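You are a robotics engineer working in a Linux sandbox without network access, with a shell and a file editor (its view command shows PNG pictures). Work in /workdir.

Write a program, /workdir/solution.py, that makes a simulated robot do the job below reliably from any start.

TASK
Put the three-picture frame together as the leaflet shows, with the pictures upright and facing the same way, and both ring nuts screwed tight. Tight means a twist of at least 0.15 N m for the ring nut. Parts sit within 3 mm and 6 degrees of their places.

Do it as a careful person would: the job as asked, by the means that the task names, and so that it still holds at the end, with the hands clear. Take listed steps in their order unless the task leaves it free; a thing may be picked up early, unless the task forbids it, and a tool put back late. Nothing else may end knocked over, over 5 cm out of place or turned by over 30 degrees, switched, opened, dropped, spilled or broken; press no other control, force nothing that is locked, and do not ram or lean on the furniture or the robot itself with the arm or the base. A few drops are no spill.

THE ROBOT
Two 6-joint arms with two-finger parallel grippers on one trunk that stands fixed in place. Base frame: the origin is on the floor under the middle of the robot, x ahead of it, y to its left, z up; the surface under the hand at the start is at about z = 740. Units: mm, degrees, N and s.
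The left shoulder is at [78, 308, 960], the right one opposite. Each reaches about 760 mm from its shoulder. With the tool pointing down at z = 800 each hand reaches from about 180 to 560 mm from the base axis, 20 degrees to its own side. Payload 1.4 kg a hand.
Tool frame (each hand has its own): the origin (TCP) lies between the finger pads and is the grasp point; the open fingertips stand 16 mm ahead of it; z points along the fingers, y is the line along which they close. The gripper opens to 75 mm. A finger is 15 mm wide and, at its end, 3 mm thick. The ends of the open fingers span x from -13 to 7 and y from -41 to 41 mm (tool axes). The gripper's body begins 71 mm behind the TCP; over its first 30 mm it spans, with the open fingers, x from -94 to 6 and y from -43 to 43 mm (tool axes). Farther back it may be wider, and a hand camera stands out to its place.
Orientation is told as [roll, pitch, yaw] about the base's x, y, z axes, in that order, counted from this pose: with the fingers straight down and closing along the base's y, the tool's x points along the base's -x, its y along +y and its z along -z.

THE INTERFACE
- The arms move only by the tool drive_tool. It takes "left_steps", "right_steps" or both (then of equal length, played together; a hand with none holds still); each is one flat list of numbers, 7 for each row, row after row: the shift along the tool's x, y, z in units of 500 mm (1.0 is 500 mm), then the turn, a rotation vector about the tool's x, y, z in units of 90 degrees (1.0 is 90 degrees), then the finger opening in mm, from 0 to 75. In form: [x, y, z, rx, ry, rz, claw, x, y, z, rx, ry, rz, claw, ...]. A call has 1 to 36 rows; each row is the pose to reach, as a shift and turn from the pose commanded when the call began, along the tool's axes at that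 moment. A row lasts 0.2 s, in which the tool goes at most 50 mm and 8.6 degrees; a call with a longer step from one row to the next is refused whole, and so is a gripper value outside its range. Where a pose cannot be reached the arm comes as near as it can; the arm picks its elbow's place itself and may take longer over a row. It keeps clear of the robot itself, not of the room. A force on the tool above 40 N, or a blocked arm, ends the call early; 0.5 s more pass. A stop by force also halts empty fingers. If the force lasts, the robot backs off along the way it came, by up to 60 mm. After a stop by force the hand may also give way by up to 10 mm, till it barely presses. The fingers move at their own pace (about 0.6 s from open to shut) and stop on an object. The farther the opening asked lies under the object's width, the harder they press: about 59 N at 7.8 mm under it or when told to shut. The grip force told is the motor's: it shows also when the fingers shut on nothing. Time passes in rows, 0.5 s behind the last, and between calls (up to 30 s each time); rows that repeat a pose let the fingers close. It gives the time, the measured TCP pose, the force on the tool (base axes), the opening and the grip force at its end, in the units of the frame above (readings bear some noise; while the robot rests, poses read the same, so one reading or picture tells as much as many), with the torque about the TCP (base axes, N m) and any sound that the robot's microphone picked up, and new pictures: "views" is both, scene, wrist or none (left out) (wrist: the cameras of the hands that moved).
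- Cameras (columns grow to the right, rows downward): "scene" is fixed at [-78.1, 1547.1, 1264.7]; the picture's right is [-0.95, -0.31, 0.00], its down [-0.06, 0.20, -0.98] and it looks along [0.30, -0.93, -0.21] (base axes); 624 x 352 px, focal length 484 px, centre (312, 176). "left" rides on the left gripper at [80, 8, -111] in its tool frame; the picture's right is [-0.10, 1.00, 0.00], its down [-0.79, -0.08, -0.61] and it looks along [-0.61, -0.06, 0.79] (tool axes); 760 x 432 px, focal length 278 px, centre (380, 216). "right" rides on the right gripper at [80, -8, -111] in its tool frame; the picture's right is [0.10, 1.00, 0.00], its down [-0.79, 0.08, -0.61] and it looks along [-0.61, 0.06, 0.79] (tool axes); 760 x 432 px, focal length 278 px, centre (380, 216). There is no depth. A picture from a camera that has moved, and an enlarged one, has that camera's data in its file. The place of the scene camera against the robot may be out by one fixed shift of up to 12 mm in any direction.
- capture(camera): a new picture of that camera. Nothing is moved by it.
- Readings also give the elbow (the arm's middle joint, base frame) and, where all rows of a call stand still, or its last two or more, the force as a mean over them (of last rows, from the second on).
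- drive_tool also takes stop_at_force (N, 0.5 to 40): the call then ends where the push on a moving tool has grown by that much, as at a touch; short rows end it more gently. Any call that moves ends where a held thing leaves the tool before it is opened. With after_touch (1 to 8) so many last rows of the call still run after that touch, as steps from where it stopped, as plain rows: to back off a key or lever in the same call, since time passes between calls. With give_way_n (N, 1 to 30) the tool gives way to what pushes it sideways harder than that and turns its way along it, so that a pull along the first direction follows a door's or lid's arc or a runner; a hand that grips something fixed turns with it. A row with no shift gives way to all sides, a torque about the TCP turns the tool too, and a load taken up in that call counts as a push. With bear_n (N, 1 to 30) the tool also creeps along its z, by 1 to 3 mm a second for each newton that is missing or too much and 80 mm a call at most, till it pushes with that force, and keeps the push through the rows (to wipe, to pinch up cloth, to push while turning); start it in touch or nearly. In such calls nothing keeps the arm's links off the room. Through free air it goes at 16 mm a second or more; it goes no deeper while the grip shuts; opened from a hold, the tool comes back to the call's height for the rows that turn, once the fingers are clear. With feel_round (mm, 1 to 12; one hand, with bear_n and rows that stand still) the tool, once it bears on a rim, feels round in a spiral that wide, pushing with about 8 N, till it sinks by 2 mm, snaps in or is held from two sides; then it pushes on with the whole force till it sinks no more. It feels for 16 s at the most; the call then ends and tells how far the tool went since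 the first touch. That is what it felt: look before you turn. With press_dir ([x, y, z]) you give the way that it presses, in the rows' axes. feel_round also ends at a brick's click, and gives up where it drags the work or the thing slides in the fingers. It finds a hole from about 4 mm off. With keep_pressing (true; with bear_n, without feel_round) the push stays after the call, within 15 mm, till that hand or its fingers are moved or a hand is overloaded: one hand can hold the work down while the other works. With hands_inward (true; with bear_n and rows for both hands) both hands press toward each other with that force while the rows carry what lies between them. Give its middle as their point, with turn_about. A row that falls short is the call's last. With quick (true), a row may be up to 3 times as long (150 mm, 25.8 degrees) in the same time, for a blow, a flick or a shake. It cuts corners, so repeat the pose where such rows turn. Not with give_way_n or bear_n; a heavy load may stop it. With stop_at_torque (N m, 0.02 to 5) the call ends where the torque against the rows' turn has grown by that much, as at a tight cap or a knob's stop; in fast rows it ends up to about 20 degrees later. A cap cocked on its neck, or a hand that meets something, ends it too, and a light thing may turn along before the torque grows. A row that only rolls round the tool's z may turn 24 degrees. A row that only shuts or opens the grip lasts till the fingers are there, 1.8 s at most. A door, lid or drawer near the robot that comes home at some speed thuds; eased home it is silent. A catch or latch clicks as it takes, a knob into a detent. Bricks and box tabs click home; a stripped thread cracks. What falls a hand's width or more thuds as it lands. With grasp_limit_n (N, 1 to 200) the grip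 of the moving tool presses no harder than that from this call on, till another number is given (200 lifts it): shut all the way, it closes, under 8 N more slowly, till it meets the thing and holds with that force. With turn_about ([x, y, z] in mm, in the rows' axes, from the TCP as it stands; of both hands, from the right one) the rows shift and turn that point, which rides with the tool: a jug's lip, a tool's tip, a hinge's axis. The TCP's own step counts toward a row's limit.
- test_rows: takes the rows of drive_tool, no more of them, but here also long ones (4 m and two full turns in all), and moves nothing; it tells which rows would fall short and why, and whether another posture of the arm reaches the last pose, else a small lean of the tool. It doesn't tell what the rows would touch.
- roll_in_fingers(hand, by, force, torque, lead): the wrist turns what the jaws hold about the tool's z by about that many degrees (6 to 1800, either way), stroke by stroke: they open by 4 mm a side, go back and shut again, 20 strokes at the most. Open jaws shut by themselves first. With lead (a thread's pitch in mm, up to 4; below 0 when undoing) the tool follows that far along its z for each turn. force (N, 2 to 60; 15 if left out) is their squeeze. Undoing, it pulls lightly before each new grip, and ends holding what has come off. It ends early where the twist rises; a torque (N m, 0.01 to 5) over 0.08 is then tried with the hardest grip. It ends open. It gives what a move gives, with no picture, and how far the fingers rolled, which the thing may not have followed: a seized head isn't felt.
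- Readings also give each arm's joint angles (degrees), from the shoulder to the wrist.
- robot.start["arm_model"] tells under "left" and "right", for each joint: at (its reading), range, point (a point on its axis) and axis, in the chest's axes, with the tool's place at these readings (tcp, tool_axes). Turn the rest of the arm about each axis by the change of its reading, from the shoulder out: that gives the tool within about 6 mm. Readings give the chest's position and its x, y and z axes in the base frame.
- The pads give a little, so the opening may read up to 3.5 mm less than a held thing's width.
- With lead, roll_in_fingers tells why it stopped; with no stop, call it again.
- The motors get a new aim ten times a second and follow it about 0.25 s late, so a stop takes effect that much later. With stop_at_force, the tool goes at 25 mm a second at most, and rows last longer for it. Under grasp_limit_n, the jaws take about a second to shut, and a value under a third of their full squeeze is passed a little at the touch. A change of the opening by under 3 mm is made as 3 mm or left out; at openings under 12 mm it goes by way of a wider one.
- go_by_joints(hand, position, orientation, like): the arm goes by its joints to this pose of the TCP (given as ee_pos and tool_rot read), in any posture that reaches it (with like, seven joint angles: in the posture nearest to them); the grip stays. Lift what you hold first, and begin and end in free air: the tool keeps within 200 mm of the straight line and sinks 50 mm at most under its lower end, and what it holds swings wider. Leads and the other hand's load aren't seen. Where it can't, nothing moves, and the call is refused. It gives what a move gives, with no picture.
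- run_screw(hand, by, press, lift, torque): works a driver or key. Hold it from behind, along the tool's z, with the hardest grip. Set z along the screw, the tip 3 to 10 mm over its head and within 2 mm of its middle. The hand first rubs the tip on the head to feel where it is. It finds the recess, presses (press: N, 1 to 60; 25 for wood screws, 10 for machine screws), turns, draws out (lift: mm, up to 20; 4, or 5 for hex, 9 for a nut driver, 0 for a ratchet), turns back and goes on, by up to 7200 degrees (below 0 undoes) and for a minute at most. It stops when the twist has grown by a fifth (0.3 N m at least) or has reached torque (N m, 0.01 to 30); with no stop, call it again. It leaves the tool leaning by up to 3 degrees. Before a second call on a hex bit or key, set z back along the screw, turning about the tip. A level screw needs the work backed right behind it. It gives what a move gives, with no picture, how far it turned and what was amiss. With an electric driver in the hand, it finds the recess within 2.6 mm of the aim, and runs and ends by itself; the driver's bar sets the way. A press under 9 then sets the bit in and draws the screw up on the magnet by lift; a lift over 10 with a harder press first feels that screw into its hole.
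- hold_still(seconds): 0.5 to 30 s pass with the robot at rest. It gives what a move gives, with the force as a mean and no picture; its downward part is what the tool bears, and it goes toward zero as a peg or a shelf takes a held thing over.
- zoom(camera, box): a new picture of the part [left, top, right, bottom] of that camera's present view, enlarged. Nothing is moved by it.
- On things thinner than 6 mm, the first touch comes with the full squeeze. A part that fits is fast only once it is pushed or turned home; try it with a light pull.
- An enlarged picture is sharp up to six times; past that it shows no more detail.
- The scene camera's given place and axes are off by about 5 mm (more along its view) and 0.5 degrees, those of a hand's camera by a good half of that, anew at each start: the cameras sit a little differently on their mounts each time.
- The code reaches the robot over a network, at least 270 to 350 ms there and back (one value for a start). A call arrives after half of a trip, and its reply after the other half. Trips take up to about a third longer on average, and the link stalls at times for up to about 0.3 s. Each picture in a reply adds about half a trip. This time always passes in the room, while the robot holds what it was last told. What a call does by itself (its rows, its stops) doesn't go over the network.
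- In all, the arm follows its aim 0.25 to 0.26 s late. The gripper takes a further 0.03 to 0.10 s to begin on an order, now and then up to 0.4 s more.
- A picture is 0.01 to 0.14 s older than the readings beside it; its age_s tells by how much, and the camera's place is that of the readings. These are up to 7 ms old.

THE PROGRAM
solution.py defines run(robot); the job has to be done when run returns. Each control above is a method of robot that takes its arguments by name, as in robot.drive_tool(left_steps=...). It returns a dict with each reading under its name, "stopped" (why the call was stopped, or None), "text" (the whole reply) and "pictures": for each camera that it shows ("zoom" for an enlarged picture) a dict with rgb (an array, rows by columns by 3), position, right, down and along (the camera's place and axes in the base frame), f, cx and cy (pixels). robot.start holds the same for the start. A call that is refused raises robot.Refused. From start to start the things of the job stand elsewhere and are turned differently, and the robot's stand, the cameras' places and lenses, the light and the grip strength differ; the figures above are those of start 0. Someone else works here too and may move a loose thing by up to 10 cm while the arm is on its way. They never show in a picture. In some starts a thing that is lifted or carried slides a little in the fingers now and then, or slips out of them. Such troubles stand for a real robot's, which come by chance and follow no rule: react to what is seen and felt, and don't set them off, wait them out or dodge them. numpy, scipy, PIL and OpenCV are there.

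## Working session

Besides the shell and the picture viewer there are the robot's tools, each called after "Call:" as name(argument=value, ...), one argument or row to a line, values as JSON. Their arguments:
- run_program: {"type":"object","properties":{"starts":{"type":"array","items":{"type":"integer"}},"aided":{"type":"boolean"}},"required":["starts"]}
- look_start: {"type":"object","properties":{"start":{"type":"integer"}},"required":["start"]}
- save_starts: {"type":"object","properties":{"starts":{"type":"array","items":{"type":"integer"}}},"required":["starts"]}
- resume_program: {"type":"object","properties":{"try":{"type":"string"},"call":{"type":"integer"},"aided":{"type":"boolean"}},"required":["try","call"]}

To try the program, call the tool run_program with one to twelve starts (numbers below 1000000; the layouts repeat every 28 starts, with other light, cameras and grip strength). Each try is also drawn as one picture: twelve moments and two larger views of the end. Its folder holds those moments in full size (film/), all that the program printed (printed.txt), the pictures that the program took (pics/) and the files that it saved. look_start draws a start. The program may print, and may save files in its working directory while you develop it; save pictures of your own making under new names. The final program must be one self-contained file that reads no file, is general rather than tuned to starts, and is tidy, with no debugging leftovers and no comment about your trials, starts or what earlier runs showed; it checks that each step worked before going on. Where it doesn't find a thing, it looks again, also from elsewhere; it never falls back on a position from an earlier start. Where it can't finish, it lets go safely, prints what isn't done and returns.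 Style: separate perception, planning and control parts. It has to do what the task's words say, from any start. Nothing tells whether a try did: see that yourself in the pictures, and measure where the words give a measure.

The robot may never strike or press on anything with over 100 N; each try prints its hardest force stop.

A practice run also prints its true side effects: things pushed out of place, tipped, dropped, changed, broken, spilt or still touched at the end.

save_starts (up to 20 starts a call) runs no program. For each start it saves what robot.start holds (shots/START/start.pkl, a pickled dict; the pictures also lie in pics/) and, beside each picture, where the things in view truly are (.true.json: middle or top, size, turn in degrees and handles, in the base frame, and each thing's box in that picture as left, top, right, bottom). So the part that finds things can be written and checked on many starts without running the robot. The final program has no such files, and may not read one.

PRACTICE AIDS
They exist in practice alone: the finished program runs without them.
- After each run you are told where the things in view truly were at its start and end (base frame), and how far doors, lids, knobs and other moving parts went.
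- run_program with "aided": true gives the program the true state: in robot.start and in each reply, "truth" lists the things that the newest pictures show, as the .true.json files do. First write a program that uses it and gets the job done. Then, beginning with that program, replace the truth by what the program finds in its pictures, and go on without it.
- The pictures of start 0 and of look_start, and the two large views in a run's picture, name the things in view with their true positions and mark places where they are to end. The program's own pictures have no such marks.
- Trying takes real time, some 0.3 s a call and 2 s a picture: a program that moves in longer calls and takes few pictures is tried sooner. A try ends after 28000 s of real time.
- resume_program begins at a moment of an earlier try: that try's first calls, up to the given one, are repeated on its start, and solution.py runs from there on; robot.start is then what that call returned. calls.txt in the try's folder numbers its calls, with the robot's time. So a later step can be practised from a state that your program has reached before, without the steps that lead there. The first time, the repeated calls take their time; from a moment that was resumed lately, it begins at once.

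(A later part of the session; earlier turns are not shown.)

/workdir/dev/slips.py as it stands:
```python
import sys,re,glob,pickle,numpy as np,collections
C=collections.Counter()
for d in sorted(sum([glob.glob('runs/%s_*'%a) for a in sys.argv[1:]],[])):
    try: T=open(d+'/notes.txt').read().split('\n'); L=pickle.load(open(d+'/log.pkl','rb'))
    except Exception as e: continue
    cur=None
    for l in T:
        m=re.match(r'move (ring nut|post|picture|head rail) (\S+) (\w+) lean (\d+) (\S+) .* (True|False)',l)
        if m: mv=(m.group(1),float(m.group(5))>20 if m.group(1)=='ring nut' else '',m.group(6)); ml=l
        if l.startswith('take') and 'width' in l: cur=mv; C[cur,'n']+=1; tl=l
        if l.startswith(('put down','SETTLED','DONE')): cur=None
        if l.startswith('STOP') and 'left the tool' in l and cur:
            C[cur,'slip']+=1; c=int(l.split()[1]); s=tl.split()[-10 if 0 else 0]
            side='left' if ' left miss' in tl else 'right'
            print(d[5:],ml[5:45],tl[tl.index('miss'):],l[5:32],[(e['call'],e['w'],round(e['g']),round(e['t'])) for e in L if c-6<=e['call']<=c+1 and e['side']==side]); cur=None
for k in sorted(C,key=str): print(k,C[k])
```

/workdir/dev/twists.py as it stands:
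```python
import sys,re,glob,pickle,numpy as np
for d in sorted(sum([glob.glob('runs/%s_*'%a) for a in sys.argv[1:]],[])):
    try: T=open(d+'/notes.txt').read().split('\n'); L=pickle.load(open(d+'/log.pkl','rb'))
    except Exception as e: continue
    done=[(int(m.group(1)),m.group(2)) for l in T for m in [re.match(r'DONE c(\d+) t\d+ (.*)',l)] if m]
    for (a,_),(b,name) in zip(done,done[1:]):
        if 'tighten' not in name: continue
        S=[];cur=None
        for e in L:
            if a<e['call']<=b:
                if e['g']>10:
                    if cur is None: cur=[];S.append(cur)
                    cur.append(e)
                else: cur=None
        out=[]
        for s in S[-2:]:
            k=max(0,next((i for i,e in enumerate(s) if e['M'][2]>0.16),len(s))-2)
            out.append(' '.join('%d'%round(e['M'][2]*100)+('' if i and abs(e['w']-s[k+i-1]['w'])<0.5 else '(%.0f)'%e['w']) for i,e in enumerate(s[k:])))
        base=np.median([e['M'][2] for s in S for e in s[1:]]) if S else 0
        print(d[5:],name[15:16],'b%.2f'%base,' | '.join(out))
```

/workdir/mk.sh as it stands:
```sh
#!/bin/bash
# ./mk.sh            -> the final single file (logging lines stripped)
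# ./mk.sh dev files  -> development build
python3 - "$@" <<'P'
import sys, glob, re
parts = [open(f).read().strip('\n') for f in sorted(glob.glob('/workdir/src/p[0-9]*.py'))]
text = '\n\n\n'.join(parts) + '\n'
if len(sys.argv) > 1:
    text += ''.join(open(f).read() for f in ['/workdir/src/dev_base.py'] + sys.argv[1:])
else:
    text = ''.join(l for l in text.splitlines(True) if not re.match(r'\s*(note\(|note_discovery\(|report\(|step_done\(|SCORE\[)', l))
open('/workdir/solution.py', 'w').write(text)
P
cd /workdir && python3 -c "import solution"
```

```bash
cd /workdir && for s in 122 185 199 183 186; do echo "== $s"; W=170 ./nt 062_start$s | grep -B6 -A3 'TROUBLE' | cut -c1-190; done
```

```text
== 122
  grooves [-0.35 -5.35 -4.33] [-0.40 5.56 -5.46] [-0.19 -0.34] [-0.07 -0.24]
  grooves [-0.69 -6.20 -18.53] [-0.77 5.14 -18.69] [-0.25 0.17] [-0.36 0.27]
card in [1.15 1.03 57.38 -0.07 -0.16 -0.19]
SETTLED picture True [-0.03 -0.00 -0.21 -0.01 -0.03 0.21] None
DONE c358 t634 picture 3
move head rail 0.70 right lean 35 34.00 [472.50 15.09 847.02] True
TROUBLE c363 the head rail is not where it was 
ORIENT left False 0 0.99/43 0.76/14 0.98/17 0.92/20 0.94/20 tilt 0.0
ORIENT left False 0 0.99/43 0.76/14 0.98/17 0.92/20 0.94/20 tilt 0.0
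D v401 l leaflet score 0.88  sup [1.00] 30 at 760,120 tilt 3 dz -0 
== 185
  grooves [0.19 -5.21 -5.88] [0.02 -6.15 -7.43] [0.01 -0.49] [-0.12 -0.73]
  grooves [-1.00 -6.38 -19.99] [0.74 -5.17 -20.43] [-0.10 0.64] [-0.36 0.48]
card in [1.82 0.91 55.78 -0.32 -0.14 0.49]
SETTLED picture True [0.01 -0.00 0.09 -0.00 0.02 0.07] None
DONE c473 t768 picture 3
move head rail 0.36 right lean 35 34.00 [468.31 -19.26 846.75] True
TROUBLE c478 the head rail is not where it was 
ORIENT left False 0 0.97/39 0.95/17 0.98/14 0.69/8 0.90/29 tilt 0.0
ORIENT left False 0 0.97/39 0.95/17 0.98/14 0.69/8 0.90/29 tilt 0.0
D v701 l leaflet score 0.66 LOST sup [1.00] 7 at 790,20 tilt 2 dz -0 
== 199
  grooves [-0.10 -5.42 -3.87] [-0.20 6.12 -5.21] [0.04 -0.80] [-0.16 -0.79]
  grooves [0.03 -5.93 -18.44] [-0.30 5.37 -18.97] [-0.06 -0.27] [-0.08 -0.24]
card in [-0.35 0.27 57.29 -0.41 0.43 -0.28]
SETTLED picture True [-0.06 -0.00 -0.55 -0.00 -0.06 0.04] None
DONE c368 t677 picture 3
move head rail 0.45 right lean 15 34.00 [413.81 -78.68 846.87] True
TROUBLE c373 the head rail is not where it was 
ORIENT left False 0 0.97/36 0.98/17 0.98/14 0.92/17 0.79/24 tilt 0.0
ORIENT left False 0 0.97/36 0.98/17 0.98/14 0.92/17 0.79/24 tilt 0.0
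D v400 l leaflet score 0.82  sup [1.00] 23 at 730,-80 tilt 3 dz -3 
== 183
  nut at [0.20 0.01 -2.56 1.41 -1.33 1.08]
  nut at [-0.20 -0.27 -2.07 1.43 -1.68 1.31]
  nut at [-0.28 -0.45 -1.92 -0.55 3.89 1.62]
  nut at [0.37 -0.21 -1.73 -0.04 3.22 1.80]
  nut at [1.83 0.19 -2.44 0.56 -3.79 2.99]
  level [0.91 2.21 -0.70] [0.10 -0.29 -0.08 -0.36 0.72 -0.29]
TROUBLE c721 the ring nut is not seen where it should be 
arrived? 2.06 0.72
SETTLED ring nut 0.00 [0.00 0.00 0.00 0.00 0.00 0.00] ([415.0, 161.0, 887.0], 33.0, 0)
SETTLED ring nut True [-0.00 -0.04 0.07 0.23 -0.13 102.90] ([415.0, 161.0, 887.0], 33.0, 0)
== 186
move ring nut 1.13 left lean 119 16.00 [365.68 -8.22 751.28] False
  near [-5.71 5.04 0.31 -0.54 -0.72 0.23]
  near [-7.00 6.42 -2.35 -0.52 -0.84 0.18]
  near [-6.66 6.26 -2.74 -0.81 -1.09 0.16]
  near [-3.35 3.04 -2.57 -0.26 -0.63 0.16]
take ring nut left miss [-11.85 13.07 -8.23 -1.52 -1.60 0.15]
TROUBLE c652 the fingers do not get around the ring nut 
ORIENT left False 0 0.92/58 0.54/32 0.95/5 0.00/0 0.95/5 0.76/8 tilt 0.1
ORIENT left False -5 0.92/50 0.61/29 0.95/5 0.00/0 0.98/4 0.76/8 tilt 0.2
ORIENT left False 5 0.92/58 0.60/29 0.93/6 0.00/0 0.95/6 0.75/8 tilt 0.3
```

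```bash
cd /workdir && python3 dev/twists.py 062 | cut -c1-200 | tail -30; python3 dev/slips.py 062 | tail -12 | cut -c1-200
```

```text
062_start122 l b0.08 8(15) 4 | 6(15) 10 20 18 29 44 44 48
062_start122 r b0.09 9(15) 7 | 14(15) 15 19 27 38 41 45
062_start183 l b0.08 7(15) 9 21 | -1(15) 39 48
062_start183 r b0.10 16(15) 15 20 20 24 | -2(15) 20 30 39 41 47
062_start184 l b0.08 7(15) 6 | 11(15) 10 18 17 24 35 39 48
062_start184 r b0.11 15(15) 15 19 16 18 17 22 19 19 23 24 31 20 | -4(15) 32 36 43 47
062_start185 l b0.09 8(15) 7 | 14(15) 12 17 18 29 33 46
062_start185 r b0.13 10(15) 15 17 14 13 16 17 21 | -3(15) 20 20 21 19 22 26 30 31 37 40 40(15) 37 15
062_start186 l b0.08 9(15) 11 18 | -1(15) 19 30 31 43 47
062_start186 r b0.11 11(15) 16 20 22 18 17 19 | 2(15) 16 21 21 26 24 29 33 43 40 50
062_start187 l b0.07 7(15) 9 | 7(15) 8 27 29 36 41 50
062_start187 r b0.10 13(15) 8 | 16(15) 15 17 20 23 23 27 30 40 40
062_start196 l b0.09 13(15) 14 19 16 | -2(15) 26 38 37 45
062_start196 r b0.12 13(15) 11 | 13(15) 16 17 21 16 15 20 20 19 27 31 35
062_start197 l b0.08 8(15) 9 | 1(16) 14 19 20 40 36 49
062_start197 r b0.11 13(16) 13 17 12 14 | -5(16) 13 19 16 8 19 16 17 17 16 20 22 19 27 28 31 38 38 36
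062_start198 l b0.08 7(15) 8 | 12(15) 13 26 23 27 35 46
062_start198 r b0.11 10(15) 10 | 14(15) 14 18 16 22 22 13 20 26 25 31 30 33 42 44 49
062_start199 l b0.08 9(15) 11 | -3(15) 12 23 26 30 41 47
062_start199 r b0.09 12(15) 16 | 3(15) 15 17 16 20 18 24 23 23 26 32 35 32 40 45
(('head rail', '', 'True'), 'n') 11
(('picture', '', 'True'), 'n') 30
(('post', '', 'False'), 'n') 23
(('post', '', 'True'), 'n') 40
(('ring nut', False, 'False'), 'n') 27
(('ring nut', True, 'True'), 'n') 20
```

```bash
cd /workdir && for s in 122 185 199; do echo "== $s"; W=170 ./nt 062_start$s | grep 'head rail' | grep -v 'nut z' | head -12 | cut -c1-170; done; W=170 ./nt 062_start183 | grep -B40 -A8 'TROUBLE' | cut -c1-170
```

```text
== 122
D v7 l head rail score 0.99  sup [0.96 0.96 0.96] 54 at 437,-251 tilt 1 dz -0 true 3
R head rail [5.59 -3.70 -0.27] yaw -1 tilt 0/0  
move head rail 0.70 right lean 35 34.00 [472.50 15.09 847.02] True
TROUBLE c363 the head rail is not where it was 
D v402 l head rail score 0.99  sup [0.93 0.92 0.92] 52 at 444,-279 tilt 0 dz -4 true 10
move head rail 1.41 right lean 30 34.00 [472.32 15.31 847.04] True
take head rail right miss [1.57 -1.32 -1.11 0.25 -0.33 0.44] width 33.60
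SETTLED head rail 0.00 [-0.86 0.00 -0.96 0.04 -0.15 -0.19] ([466.0, 20.0, 856.0], 90.0, 0)
SETTLED head rail True [-0.13 0.01 0.31 0.02 -0.22 -0.20] ([466.0, 20.0, 856.0], 90.0, 0)
DONE c466 t823 the head rail
== 185
D v7 l head rail score 0.90  sup [0.92 0.92 0.92] 57 at 458,-286 tilt 1 dz -0 true 15
R head rail [9.38 8.04 -0.07] yaw 1 tilt 0/0  
move head rail 0.36 right lean 35 34.00 [468.31 -19.26 846.75] True
TROUBLE c478 the head rail is not where it was 
D v702 l head rail score 0.92  sup [0.88 0.87 0.87] 59 at 465,-314 tilt 1 dz -2 true 18
move head rail 1.00 right lean 30 34.00 [468.32 -19.41 846.77] True
take head rail right miss [0.77 0.82 -0.24 -0.46 0.09 0.27] width 33.40
SETTLED head rail 0.00 [-0.59 0.00 0.84 0.02 -0.12 0.19] ([466.0, -30.0, 856.0], 90.0, 0)
SETTLED head rail True [-0.10 -0.03 0.77 -0.09 -0.22 0.31] ([466.0, -30.0, 856.0], 90.0, 0)
DONE c616 t992 the head rail
== 199
D v25 r head rail score 0.89  sup [0.91 0.90 0.89] 25 at 416,-349 tilt 0 dz 1 true 35
R head rail [-1.81 1.57 -0.10] yaw 0 tilt 0/0  
move head rail 0.45 right lean 15 34.00 [413.81 -78.68 846.87] True
TROUBLE c373 the head rail is not where it was 
D v432 r head rail score 0.93  sup [0.85 0.81 0.79] 50 at 409,-377 tilt 0 dz 0 true 22
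D v440 l head rail score 0.95  sup [0.88 0.88 0.88] 62 at 388,-377 tilt 1 dz 1 true 3
move head rail 1.50 right lean 5 34.00 [413.97 -78.71 846.85] True
take head rail right miss [-1.20 -0.57 -0.13 -0.03 -0.11 0.08] width 33.50
SETTLED head rail 0.00 [-0.15 0.00 0.06 0.02 -0.03 -0.13] ([416.0, -79.0, 856.0], 90.0, 0)
SETTLED head rail True [-0.14 -0.00 0.51 0.00 -0.25 -0.09] ([416.0, -79.0, 856.0], 90.0, 0)
DONE c510 t963 the head rail
    twist -60.00 0.06 15.20
  nut z 89.74 slip 0 1 ([415.0, -121.0, 885.0], 84.0, 0) ([415.0, 20.0, 856.0], 90.0, 0)
    twist -60.00 0.08 15.20
  nut z 89.34 slip 0 1 ([415.0, -121.0, 885.0], -95.0, 0) ([415.0, 20.0, 856.0], 90.0, 0)
    twist -60.00 0.08 15.20
  nut z 88.98 slip 0 1 ([415.0, -121.0, 885.0], 85.0, 0) ([415.0, 20.0, 856.0], 90.0, 0)
    twist -60.00 0.08 15.20
  nut z 88.62 slip 0 1 ([415.0, -121.0, 884.0], -95.0, 0) ([415.0, 20.0, 856.0], 90.0, 0)
    twist -60.00 0.06 15.20
  nut z 88.20 slip 2 1 ([415.0, -121.0, 884.0], 87.0, 0) ([415.0, 20.0, 856.0], 90.0, 0)
    twist -60.00 0.07 15.20
  nut z 87.80 slip 2 1 ([415.0, -121.0, 883.0], -91.0, 0) ([415.0, 20.0, 856.0], 90.0, 0)
    twist 30.00 0.11 15.20
  nut z 87.61 slip 1 1 ([415.0, -121.0, 883.0], -179.0, 0) ([415.0, 20.0, 856.0], 90.0, 0)
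DONE c637 t1263 running down the right ring nut
D v708 l ring nut score 0.73  sup [0.82 0.82 0.82] 48 at 556,322 tilt 22 dz 3 true 9
move ring nut 1.39 left lean 93 16.00 [427.78 342.07 756.18] False
  near [-0.70 0.67 1.00 0.19 0.09 0.09]
take ring nut left miss [-0.15 1.99 -0.86 -0.23 0.38 -0.12] width 15.20
put down 5 [0.32 1.35 0.62]
move ring nut 1.29 left lean 105 16.00 [517.72 338.91 756.18] False
  near [0.09 0.86 0.01 0.03 -0.34 0.01]
take ring nut left miss [-0.19 -0.46 0.45 0.05 -0.35 0.04] width 15.60
put down 5 [0.28 -1.14 1.49]
move ring nut 0.65 left lean 73 24.00 [416.58 161.69 867.77] True
  near [-0.01 -0.41 -1.13 -0.28 0.18 0.06]
take ring nut left miss [-0.89 0.20 -0.40 -0.10 0.15 0.18] width 22.60
  view [0.86 0.51 -0.07] [-111.01 267.52 -3.28] q [43.60 10.32 125.05 14.83 153.94 58.87]
  level [-0.14 0.25 -0.10] [0.02 0.06 -0.37 0.24 0.16 0.08]
  aim 0 [-2.46 1.83] h 10.4 [-0.19 0.33 0.58]
  aim 1 [0.32 1.52] h 7.4 [0.32 0.50 0.73]
  aim 2 [0.38 -0.55] h 8.5 [0.05 0.48 0.81]
  PECK c694 [0.70 -0.37 -2.50]
  nut at [-0.08 -0.04 -2.56 1.49 -0.38 1.06]
  nut at [0.20 0.01 -2.56 1.41 -1.33 1.08]
  nut at [-0.20 -0.27 -2.07 1.43 -1.68 1.31]
  nut at [-0.28 -0.45 -1.92 -0.55 3.89 1.62]
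  nut at [0.37 -0.21 -1.73 -0.04 3.22 1.80]
  nut at [1.83 0.19 -2.44 0.56 -3.79 2.99]
  level [0.91 2.21 -0.70] [0.10 -0.29 -0.08 -0.36 0.72 -0.29]
TROUBLE c721 the ring nut is not seen where it should be 
arrived? 2.06 0.72
SETTLED ring nut 0.00 [0.00 0.00 0.00 0.00 0.00 0.00] ([415.0, 161.0, 887.0], 33.0, 0)
SETTLED ring nut True [-0.00 -0.04 0.07 0.23 -0.13 102.90] ([415.0, 161.0, 887.0], 33.0, 0)
DONE c730 t1418 putting on the left ring nut
swing left 70.00 -110.00 10.00
  nut z 91.36 slip -0 1 ([415.0, 161.0, 887.0], 33.0, 0) ([415.0, 20.0, 856.0], 90.0, 0)
  nut z 91.48 slip 0 1 ([415.0, 161.0, 887.0], 33.0, 0) ([415.0, 20.0, 856.0], 90.0, 0)
  nut z 91.41 slip -0 1 ([415.0, 161.0, 887.0], 33.0, 0) ([415.0, 20.0, 856.0], 90.0, 0)
```

```bash
cd /workdir && ./mk.sh && python3 dev/unused.py; awk 'length>120' solution.py | wc -l; wc -l solution.py; grep -n 'note(\|truth\|LOG\|CALLS\|open(\|pickle\|traceback' solution.py; sed -n 1,420p solution.py
```

```text
undefined []
0
2553 solution.py
"""Assembles the three-picture frame with two soft arms, guided by the hand cameras.

Units are mm and degrees. A pose is a 4 x 4 matrix, in the base frame unless its name says otherwise; most of the
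geometry also takes stacks of poses. A nudge is a six-vector: a shift and a rotation vector along a pose's own axes.
"""
import itertools
from collections import namedtuple
from contextlib import suppress
from dataclasses import dataclass, replace
from functools import cached_property, lru_cache, partial

import cv2
import numpy as np
from scipy.linalg import block_diag
from scipy.spatial.transform import Rotation

# ======================================================================================================================
# Geometry
# ======================================================================================================================

EX, EY, EZ = np.eye(3)


def pose(p=(0, 0, 0), R=np.eye(3)):
    p, R = np.asarray(p, float), np.asarray(R, float)
    T = np.zeros(np.broadcast_shapes(p.shape[:-1], R.shape[:-2]) + (4, 4))
    T[..., :3, :3], T[..., :3, 3], T[..., 3, 3] = R, p, 1
    return T


def shift(x=0.0, y=0.0, z=0.0):
    return pose(np.stack(np.broadcast_arrays(x, y, z), -1))


def turn(axis, degrees):
    """A pure rotation about the axis 0, 1 or 2."""
    c, s = np.cos(np.radians(degrees)), np.sin(np.radians(degrees))
    i, j = (axis + 1) % 3, (axis + 2) % 3
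    T = pose(np.zeros(np.shape(degrees) + (3,)))
    T[..., i, i], T[..., i, j], T[..., j, i], T[..., j, j] = c, -s, s, c
    return T


def inv(T):
    R = np.swapaxes(T[..., :3, :3], -1, -2)
    return pose(-(R @ T[..., :3, 3:])[..., 0], R)


def apply(T, points):
    moved = np.asarray(points, float) @ np.swapaxes(T[..., :3, :3], -1, -2)
    return moved + (T[..., None, :3, 3] if T.ndim > 2 else T[:3, 3])


def nudge(d):
    d = np.asarray(d, float)
    return pose(d[..., :3], Rotation.from_rotvec(d[..., 3:], degrees=True).as_matrix())


def offset(A, B):
    """The nudge that takes A to B."""
    D = inv(A) @ B
    return np.concatenate([D[..., :3, 3], Rotation.from_matrix(D[..., :3, :3]).as_rotvec(degrees=True)], -1)


def adjoint(T):
    """Turns a nudge of the pose T into the same motion as a nudge of the frame that T is given in."""
    R, p = T[:3, :3], T[:3, 3]
    return np.block([[R, np.radians(np.cross(p, R.T).T)], [np.zeros((3, 3)), R]])


def spread(*sigmas):
    return np.diag(np.square(np.hstack(sigmas).astype(float)))


def recast(doubt, T):
    """The covariance of nudges of the pose T, as that of nudges of the frame that T is given in."""
    return adjoint(T) @ doubt @ adjoint(T).T


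def unit(v):
    return v / np.maximum(np.linalg.norm(v, axis=-1, keepdims=True), 1e-9)


def tilt_of(T):
    return np.degrees(np.arccos(np.clip(T[..., 2, 2], -1, 1)))


def yaw_of(T):
    return np.degrees(np.arctan2(-T[..., 0, 1], T[..., 1, 1]))


def wrap(degrees, period=360.0):
    return (degrees + period / 2) % period - period / 2


def lattice(*axes):
    return np.stack(np.meshgrid(*axes, indexing="ij"), -1).reshape(-1, len(axes)).astype(float)


def corners_of(box):
    return lattice(*np.transpose(box))


def stack(poses):
    return np.concatenate([np.reshape(T, (-1, 4, 4)) for T in poses])


def stepped(poses, mm, degrees):
    """The straight legs that lead on from the first pose through the others, in steps no longer than these."""
    legs = offset(poses[:-1], poses[1:])
    counts = (np.linalg.norm(legs.reshape(-1, 2, 3), axis=2) / (mm, degrees)).max(1).astype(int) + 1
    return stack([start @ nudge(np.outer(np.arange(1, n + 1) / n, leg)) for start, leg, n in zip(poses, legs, counts)])


# ======================================================================================================================
# The robot's build
# ======================================================================================================================

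SENSE = {"left": -1, "right": 1}
FINGERS_DOWN = turn(1, 180)
JOINT_AXES = (2, 1, 1, 1, 0, 2)
JOINT_ZEROS = np.array([0, 0, 90, 90, 90, 0])
JOINT_PLACES = np.array([(0, 0, 0), (20, 0, 0), (0, 0, 264), (245, 0, 60), (0, 0, -74), (0, 0, 0)], float)
JOINT_RANGES = np.array([(-140, -80, 26, -83, 8, -112), (165, 110, 168, 83, 172, 112)], float)
FLANGE = shift(-44, 0, -166.3) @ FINGERS_DOWN
LINK_WEIGHTS = np.array([0, 11.8, 9.8, 4.4, 3.9, 6.9])
LINK_MIDDLES = np.array([(0, 0, 0), (0, 0, 132), (125, 0, 55), (20, 0, -50), (0, 0, -35), (-10, 0, -70)], float)
WIDEST = 75.0


def shoulder(side):
    return np.array([60.0, -300.0 * SENSE[side], 960.0])


def joint_senses(side):
    s = SENSE[side]
    return np.array([s, 1, 1, 1, -s, -s])


def joint_turns(side, q):
    angles = (np.asarray(q, float) - JOINT_ZEROS) * joint_senses(side)
    return [turn(axis, angles[..., k]) for k, axis in enumerate(JOINT_AXES)]


def links(side, q, seats=pose(JOINT_PLACES)):
    """The poses of the six joints and, last, of the tool; `seats` tells how each joint sits on the one before."""
    poses = [pose(shoulder(side))]
    for seat, rotation in zip(seats, joint_turns(side, q)):
        poses.append(poses[-1] @ seat @ rotation)
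    return np.stack(poses[1:] + [poses[-1] @ FLANGE], -3)


def tool_at(side, q):
    return links(side, q)[..., 6, :, :]


def joints_for(side, T, loosely=False):
    """The joint angles, elbow up, that give the tool this pose. Where there are none within the ranges: NaN, or
    with `loosely` some that come near it."""
    wrist = T @ inv(FLANGE)
    x, y, z = np.moveaxis(wrist[..., :3, 3] - shoulder(side), -1, 0)
    azimuth = np.degrees(np.arctan2(y, x))
    R = turn(2, -azimuth) @ wrist
    pitch = np.arctan2(R[..., 0, 2], R[..., 2, 2])
    out, up = np.hypot(x, y) - 20 + 74 * np.sin(pitch), z + 74 * np.cos(pitch)
    upper, fore = 264, np.hypot(245, 60)
    bend = (out ** 2 + up ** 2 - upper ** 2 - fore ** 2) / (2 * upper * fore)
    bend = np.arccos(np.clip(bend, -1, 1))
    lift = np.arctan2(out, up) - np.arctan2(fore * np.sin(bend), upper + fore * np.cos(bend))
    elbow = bend + np.arctan2(60, 245)
    angles = np.stack([np.radians(azimuth), lift, elbow - np.pi / 2, pitch + np.pi / 2 - lift - elbow,
                       np.arcsin(np.clip(-R[..., 1, 2], -1, 1)), np.arctan2(R[..., 1, 0], R[..., 1, 1])], -1)
    q = np.degrees(angles) * joint_senses(side) + JOINT_ZEROS
    allowed = np.all((q >= JOINT_RANGES[0]) & (q <= JOINT_RANGES[1]), -1)
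    return np.where(allowed[..., None] | loosely, q, np.nan)


def joint_jacobian(side, q):
    """The nudge of the tool for one degree of each joint."""
    poses = links(side, q)
    columns = [adjoint(inv(poses[6]) @ poses[k])[:, 3 + axis] for k, axis in enumerate(JOINT_AXES)]
    return np.stack(columns, 1) * joint_senses(side)


def weight_torques(side, q):
    """Roughly the torques, in N m, with which the arm's own weight loads its joints."""
    poses = links(side, q)[..., :6, :3, :]
    middles = (poses[..., :3] @ LINK_MIDDLES[..., None])[..., 0] + poses[..., 3]
    torques = []
    for k, axis in enumerate(JOINT_AXES):
        lever = ((middles[..., k:, :] - poses[..., k:k + 1, :, 3]) * LINK_WEIGHTS[k:, None]).sum(-2) / 1000
        torques.append((np.cross(lever, -EZ) * poses[..., k, :, axis]).sum(-1))
    return np.stack(torques, -1) * joint_senses(side)


def camera_mount(side):
    """The hand camera's drawn pose on the tool; its axes are the picture's right, its down and the way it looks."""
    s = -SENSE[side]
    axes = np.array([[-0.0975 * s, 0.995, 0], [-0.786, -0.077 * s, -0.613], [-0.61, -0.06 * s, 0.79]]).T
    return pose((80, 8 * s, -111), Rotation.from_matrix(axes).as_matrix())


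def finger_section(z):
    """A finger's far end along the tool's x, and its thickness, at this height along the tool's z."""
    return (np.interp(z, (-56, -44, -28, -8, 16), (-94, -94, -52, -30, -7)),
            np.interp(z, (-56, -20, -8, 16), (25, 10, 6.5, 3)))


def gripper_boxes(opening):
    """Boxes in the tool frame that enclose the hand, apart from its camera."""
    half = max(43, opening / 2 + 25)
    boxes = [((-94, -half, -101), (7, half, -50)), ((-82, -38, -200), (-6, 38, -101))]
    levels = (16, 12, 8, 4, 0, -6, -12, -20, -28, -36, -50)
    for front, back in zip(levels, levels[1:]):
        far, thickness = finger_section(back)
        boxes += [((far, opening / 2, back), (7, opening / 2 + thickness, front)),
                  ((far, -opening / 2 - thickness, back), (7, -opening / 2, front))]
    return np.array(boxes, float)


@lru_cache(maxsize=32)
def gripper_balls(opening):
    """Balls (x, y, z, radius) in the tool frame that stand for the whole hand in clearance checks."""
    balls = []
    for z in (16, 12, 8, 4, 0, -5, -10, -16, -22, -28, -34, -39, -44, -50):
        far, thickness = finger_section(z)
        across = (far, 7) if z < 16 else (far, -2.5, 2.5, 7)
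        balls += [(x, s * y, z, 0) for x in across for y in (opening / 2, opening / 2 + thickness) for s in (-1, 1)]
    balls += [(x, y, z, 8) for x in np.linspace(-88, 0, 7) for y in np.linspace(-37, 37, 6) for z in (-60, -90)]
    balls += [(x, 0, -122, r) for x, r in ((88, 22), (60, 16), (35, 16), (10, 16))]
    balls += [(-44, 0, -120, 36), (-44, 0, -166, 48), (-44, 0, -215, 48)]
    return np.array(balls, float)


# ======================================================================================================================
# Perception: fitting the outlines of known shapes to pictures
# ======================================================================================================================

# The way in which the colour changes on leaving a thing across its edge. ANY has no fixed way; NONE is not used.
NONE, ANY, DARK, TEAL, BRASS, GOLD, PALE = range(-1, 6)
TINTS = np.array([[0, 0, 0], [0.4, 0.4, 0.2], [0.7, -0.28, -0.28], [-0.25, -0.25, 0.8], [-0.5, -0.5, 0.3],
                  [-0.15, -0.3, -0.55]], np.float32)
OPPONENT = np.array([[1 / 3, 0.8, 0.4], [1 / 3, -0.8, 0.4], [1 / 3, 0.0, -0.8]], np.float32)


class Shot:
    """One picture, whole or enlarged, with the pixel maths of its camera."""

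    def __init__(self, picture):
        self.rgb = np.asarray(picture["rgb"])[..., :3]
        self.f = float(picture["f"])
        self.centre = np.array([picture["cx"], picture["cy"]], float) - 0.5
        self.size = np.array(self.rgb.shape[1::-1], float)
        self.smooth = cv2.GaussianBlur(self.rgb.astype(np.float32), (0, 0), 0.7)
        self._edge_maps = {}

    def project(self, points):
        return self.f * points[..., :2] / np.maximum(points[..., 2:], 1.0) + self.centre

    def rays(self, pixels):
        pixels = np.asarray(pixels, float)
        return np.concatenate([(pixels - self.centre) / self.f, np.ones(pixels.shape[:-1] + (1,))], -1)

    def inside(self, pixels, margin=0.0):
        return np.all((pixels >= margin) & (pixels <= self.size - 1 - margin), axis=-1)

    def lookup(self, image, pixels):
        u = np.rint(np.clip(pixels, 0, self.size - 1)).astype(int)
        return image[u[..., 1], u[..., 0]]

    def edge_maps(self, tint, blur):
        """For twelve outward directions: how well an edge of this tint is supported within `blur` pixels."""
        if (tint, 0) not in self._edge_maps:
            image = cv2.GaussianBlur(self.smooth, (0, 0), 0.7)
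            value = image.mean(2) if tint == ANY else image @ TINTS[tint]
            gx, gy = (cv2.Sobel(value, cv2.CV_32F, i, 1 - i, scale=0.125) for i in (1, 0))
            size = np.hypot(gx, gy) + 1e-6
            contrast = (size / (cv2.blur(image.mean(2), (7, 7)) + 25)) ** 2
            strength = 255 * contrast / (contrast + 0.035 ** 2)
            maps = []
            for angle in np.arange(12, dtype=np.float32) * np.float32(np.pi / 6):
                agree = (gx * np.cos(angle) + gy * np.sin(angle)) / size
                agree = np.square(agree if tint == ANY else np.maximum(agree, 0))
                maps.append((strength * agree * agree * agree).astype(np.uint8))
            self._edge_maps[tint, 0] = maps
        if (tint, blur) not in self._edge_maps:
            reach, box = np.ones((blur | 1, blur | 1), np.uint8), (int(1.2 * blur) | 1,) * 2
            widened = [cv2.dilate(sharp, reach) for sharp in self._edge_maps[tint, 0]]
            self._edge_maps[tint, blur] = np.array([cv2.blur(cv2.blur(wide, box), box) for wide in widened])
        return self._edge_maps[tint, blur]


class Shape:
    """Straight edges and cylinders that show in a picture, and the boxes that hide what lies behind them.
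    No picture tells the shape's pose better than to `mm` and `degrees`."""

    def __init__(self, mm=0.08, degrees=0.08):
        self.edges, self.cylinders, self.boxes = [], [], np.zeros((0, 2, 3))
        self.error = spread([mm] * 3, [degrees] * 3)

    def ridge(self, a, b, face, other, tint, crease=NONE):
        """A convex edge between two faces; `crease` is its tint where both of them show."""
        self.edges.append((np.array([a, b], float), np.array([face, other], float), tint, crease, False))

    def mark(self, a, b, face, outward, tint):
        """A border within one face, or of a face whose neighbour does not matter."""
        self.edges.append((np.array([a, b], float), np.array([face, outward], float), tint, tint, True))

    def patch(self, corners, face, tint):
        """The border of a patch whose corners run counter-clockwise about the normal of its face."""
        for a, b in zip(corners, np.roll(corners, -1, 0)):
            self.mark(a, b, face, np.cross(b - a, face), tint)

    def loft(self, rings, tint, crease=NONE):
        """A body through counter-clockwise rings of corners, from the lowest ring to the highest."""
        rings = np.asarray(rings, float)
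        ahead = np.roll(rings, -1, 1)
        sides = unit(np.cross((ahead - rings)[:-1], np.diff(rings, axis=0)))
        faces = np.concatenate([np.broadcast_to(-EZ, rings[:1].shape), sides, np.broadcast_to(EZ, rings[:1].shape)])
        for level, k in np.ndindex(*rings.shape[:2]):
            self.ridge(rings[level, k], ahead[level, k], faces[level, k], faces[level + 1, k], tint, crease)
            if level < len(sides) and np.cross(sides[level, k - 1], sides[level, k])[2] > 0:
                self.ridge(rings[level, k], rings[level + 1, k], sides[level, k - 1], sides[level, k], tint, crease)

    def cylinder(self, a, b, radius, tint):
        self.cylinders.append((np.array([a, b], float), radius, tint))

    def solid(self, low, high):
        self.boxes = np.concatenate([self.boxes, [[low, high]]])

    @cached_property
    def _edge_table(self):
        return [np.array(column) for column in zip(*self.edges)]

    def outline(self, eye):
        """The edges seen from this point: their ends, ordered so that the outside lies to the left, and their tints."""
        ends, faces, tints, creases, flat = self._edge_table
        facing = np.einsum("nfi,ni->nf", faces, unit(eye - ends.mean(1)))
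        both = ~flat & (facing.min(1) > 0.02)
        tints = np.where(both, creases, tints)
        keep = np.where(flat, facing[:, 0] > 0.1, facing.max(1) > 0.02) & (tints != NONE)
        ends, out, tints = ends[keep], np.where((flat | both)[:, None], faces[:, 1], faces.sum(1))[keep], tints[keep]
        if self.cylinders:
            axes, radii, kinds = (np.array(column) for column in zip(*self.cylinders))
            along, toward = unit(axes[:, 1] - axes[:, 0]), eye - axes[:, 0]
            toward = toward - along * (along * toward).sum(1, keepdims=True)
            near = np.minimum(radii / np.linalg.norm(toward, axis=1), 0.99)[:, None]
            across = np.sqrt(1 - near ** 2) * np.cross(along, unit(toward))
            for sign in (-1, 1):
                aside = radii[:, None] * (near * unit(toward) + sign * across)
                ends, out, tints = np.r_[ends, axes + aside[:, None]], np.r_[out, aside], np.r_[tints, kinds]
        ordered = (np.cross(ends[:, 1] - ends[:, 0], ends[:, 0] - eye) * out).sum(1) > 0
        return np.where(ordered[:, None, None], ends, ends[:, ::-1]), tints


def hidden(points, blockers):
    """Which points, given in the camera, lie behind one of the blockers: (pose in the camera, boxes, growth)."""
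    result = np.zeros(len(points), bool)
    for seen, boxes, grow in blockers:
        back = inv(seen)
        eye, ray = back[:3, 3], back[:3, :3] @ points.T
        ray = np.where(np.abs(ray) < 1e-6, 1e-6, ray)[:, None]
        a, b = (boxes[:, 0] - grow - eye).T[..., None] / ray, (boxes[:, 1] + grow - eye).T[..., None] / ray
        enter, leave = np.minimum(a, b).max(0), np.maximum(a, b).min(0)
        result |= ((enter < leave) & (enter < 1) & (enter > 0)).any(0)
    return result


def visible_pieces(shape, seen, shot, blockers, length=None):
    """Cuts the outline of a shape, at the pose `seen` in the camera, into pieces of about `length` pixels."""
    length = length or 14 * (shot.f / 278) ** 0.5
    ends, tints = shape.outline(inv(seen)[:3, 3])
    rays = unit(apply(seen, ends))
    span = shot.f * np.linalg.norm(np.cross(rays[:, 0], rays[:, 1]), axis=1)
    counts = np.where(span > 3, np.minimum(span // length + 1, 200), 0).astype(int)
    edge = np.repeat(np.arange(len(ends)), counts)
    index = np.arange(len(edge)) - np.repeat(np.cumsum(counts) - counts, counts)
    trim = np.minimum(0.2, (1.5 + shot.f / 600) / span[edge])[:, None]
    along = trim + (1 - 2 * trim) * (index[:, None] + (0, 1)) / counts[edge, None]
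    pieces = ends[edge, :1] + along[..., None] * (ends[edge, 1:] - ends[edge, :1])
    points = apply(seen, pieces.reshape(-1, 3))
    good = (points[:, 2] > 20) & shot.inside(shot.project(points), 3)
    good[good] = ~hidden(points[good], [(seen, shape.boxes, -0.4)] + blockers)
    good = good.reshape(-1, 2).all(1)
    return pieces[good], tints[edge[good]]


def outward(ends):
    return unit(ends[..., 1, :] - ends[..., 0, :]) @ np.array([[0.0, -1.0], [1.0, 0.0]])


def pixel_jacobian(shot, seen, points, normals):
    """Pixels that each point moves along its normal for a unit nudge of the shape."""
    c = apply(seen, points)
    pull = shot.f / c[:, 2:] * np.c_[normals, -(normals * c[:, :2]).sum(1) / c[:, 2]] @ seen[:3, :3]
    return np.c_[pull, np.radians(np.cross(points, pull))]


def edge_candidates(shot, ends, tints, reach, count=4):
    """The strongest edges across each piece: their outward distances from it in pixels and their strengths."""
    along = np.linspace(0, 1, 10)[None, :, None, None]
    across = np.arange(-reach - 2, reach + 2.01, 0.5)
    grid = (ends[:, None, None, 0] * (1 - along) + ends[:, None, None, 1] * along
            + across[:, None] * outward(ends)[:, None, None])
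    flat = grid.reshape(-1, len(across), 2).astype(np.float32)
    strip = cv2.remap(shot.smooth, flat[..., 0], flat[..., 1], cv2.INTER_CUBIC, borderMode=cv2.BORDER_REPLICATE)
    profile = strip.reshape(len(ends), 10, -1, 3).mean(1)
    profile = cv2.GaussianBlur(profile, (0, 1), sigmaX=1.0 if shot.f < 500 else 2.0, borderType=cv2.BORDER_REPLICATE)
    change = profile[:, 2:] - profile[:, :-2]
    slope = np.where(tints[:, None] == ANY, np.linalg.norm(change @ OPPONENT, axis=2),
                     np.einsum("nwc,nc->nw", change, TINTS[tints]))
    left, mid, right = slope[:, :-2], slope[:, 1:-1], slope[:, 2:]
    size = np.where((mid > left) & (mid >= right) & (mid > 0), mid / (profile[:, 2:-2].mean(2) + 25), 0)
    where = across[2:-2] + 0.25 * (left - right) / np.minimum(left - 2 * mid + right, -1e-6)
    best = np.argsort(-size, axis=1)[:, :count]
    size = np.take_along_axis(size, best, 1)
    return np.where(size > 0, np.take_along_axis(where, best, 1), 0), size ** 2 / (size ** 2 + 0.022 ** 2)


class Fit:
```

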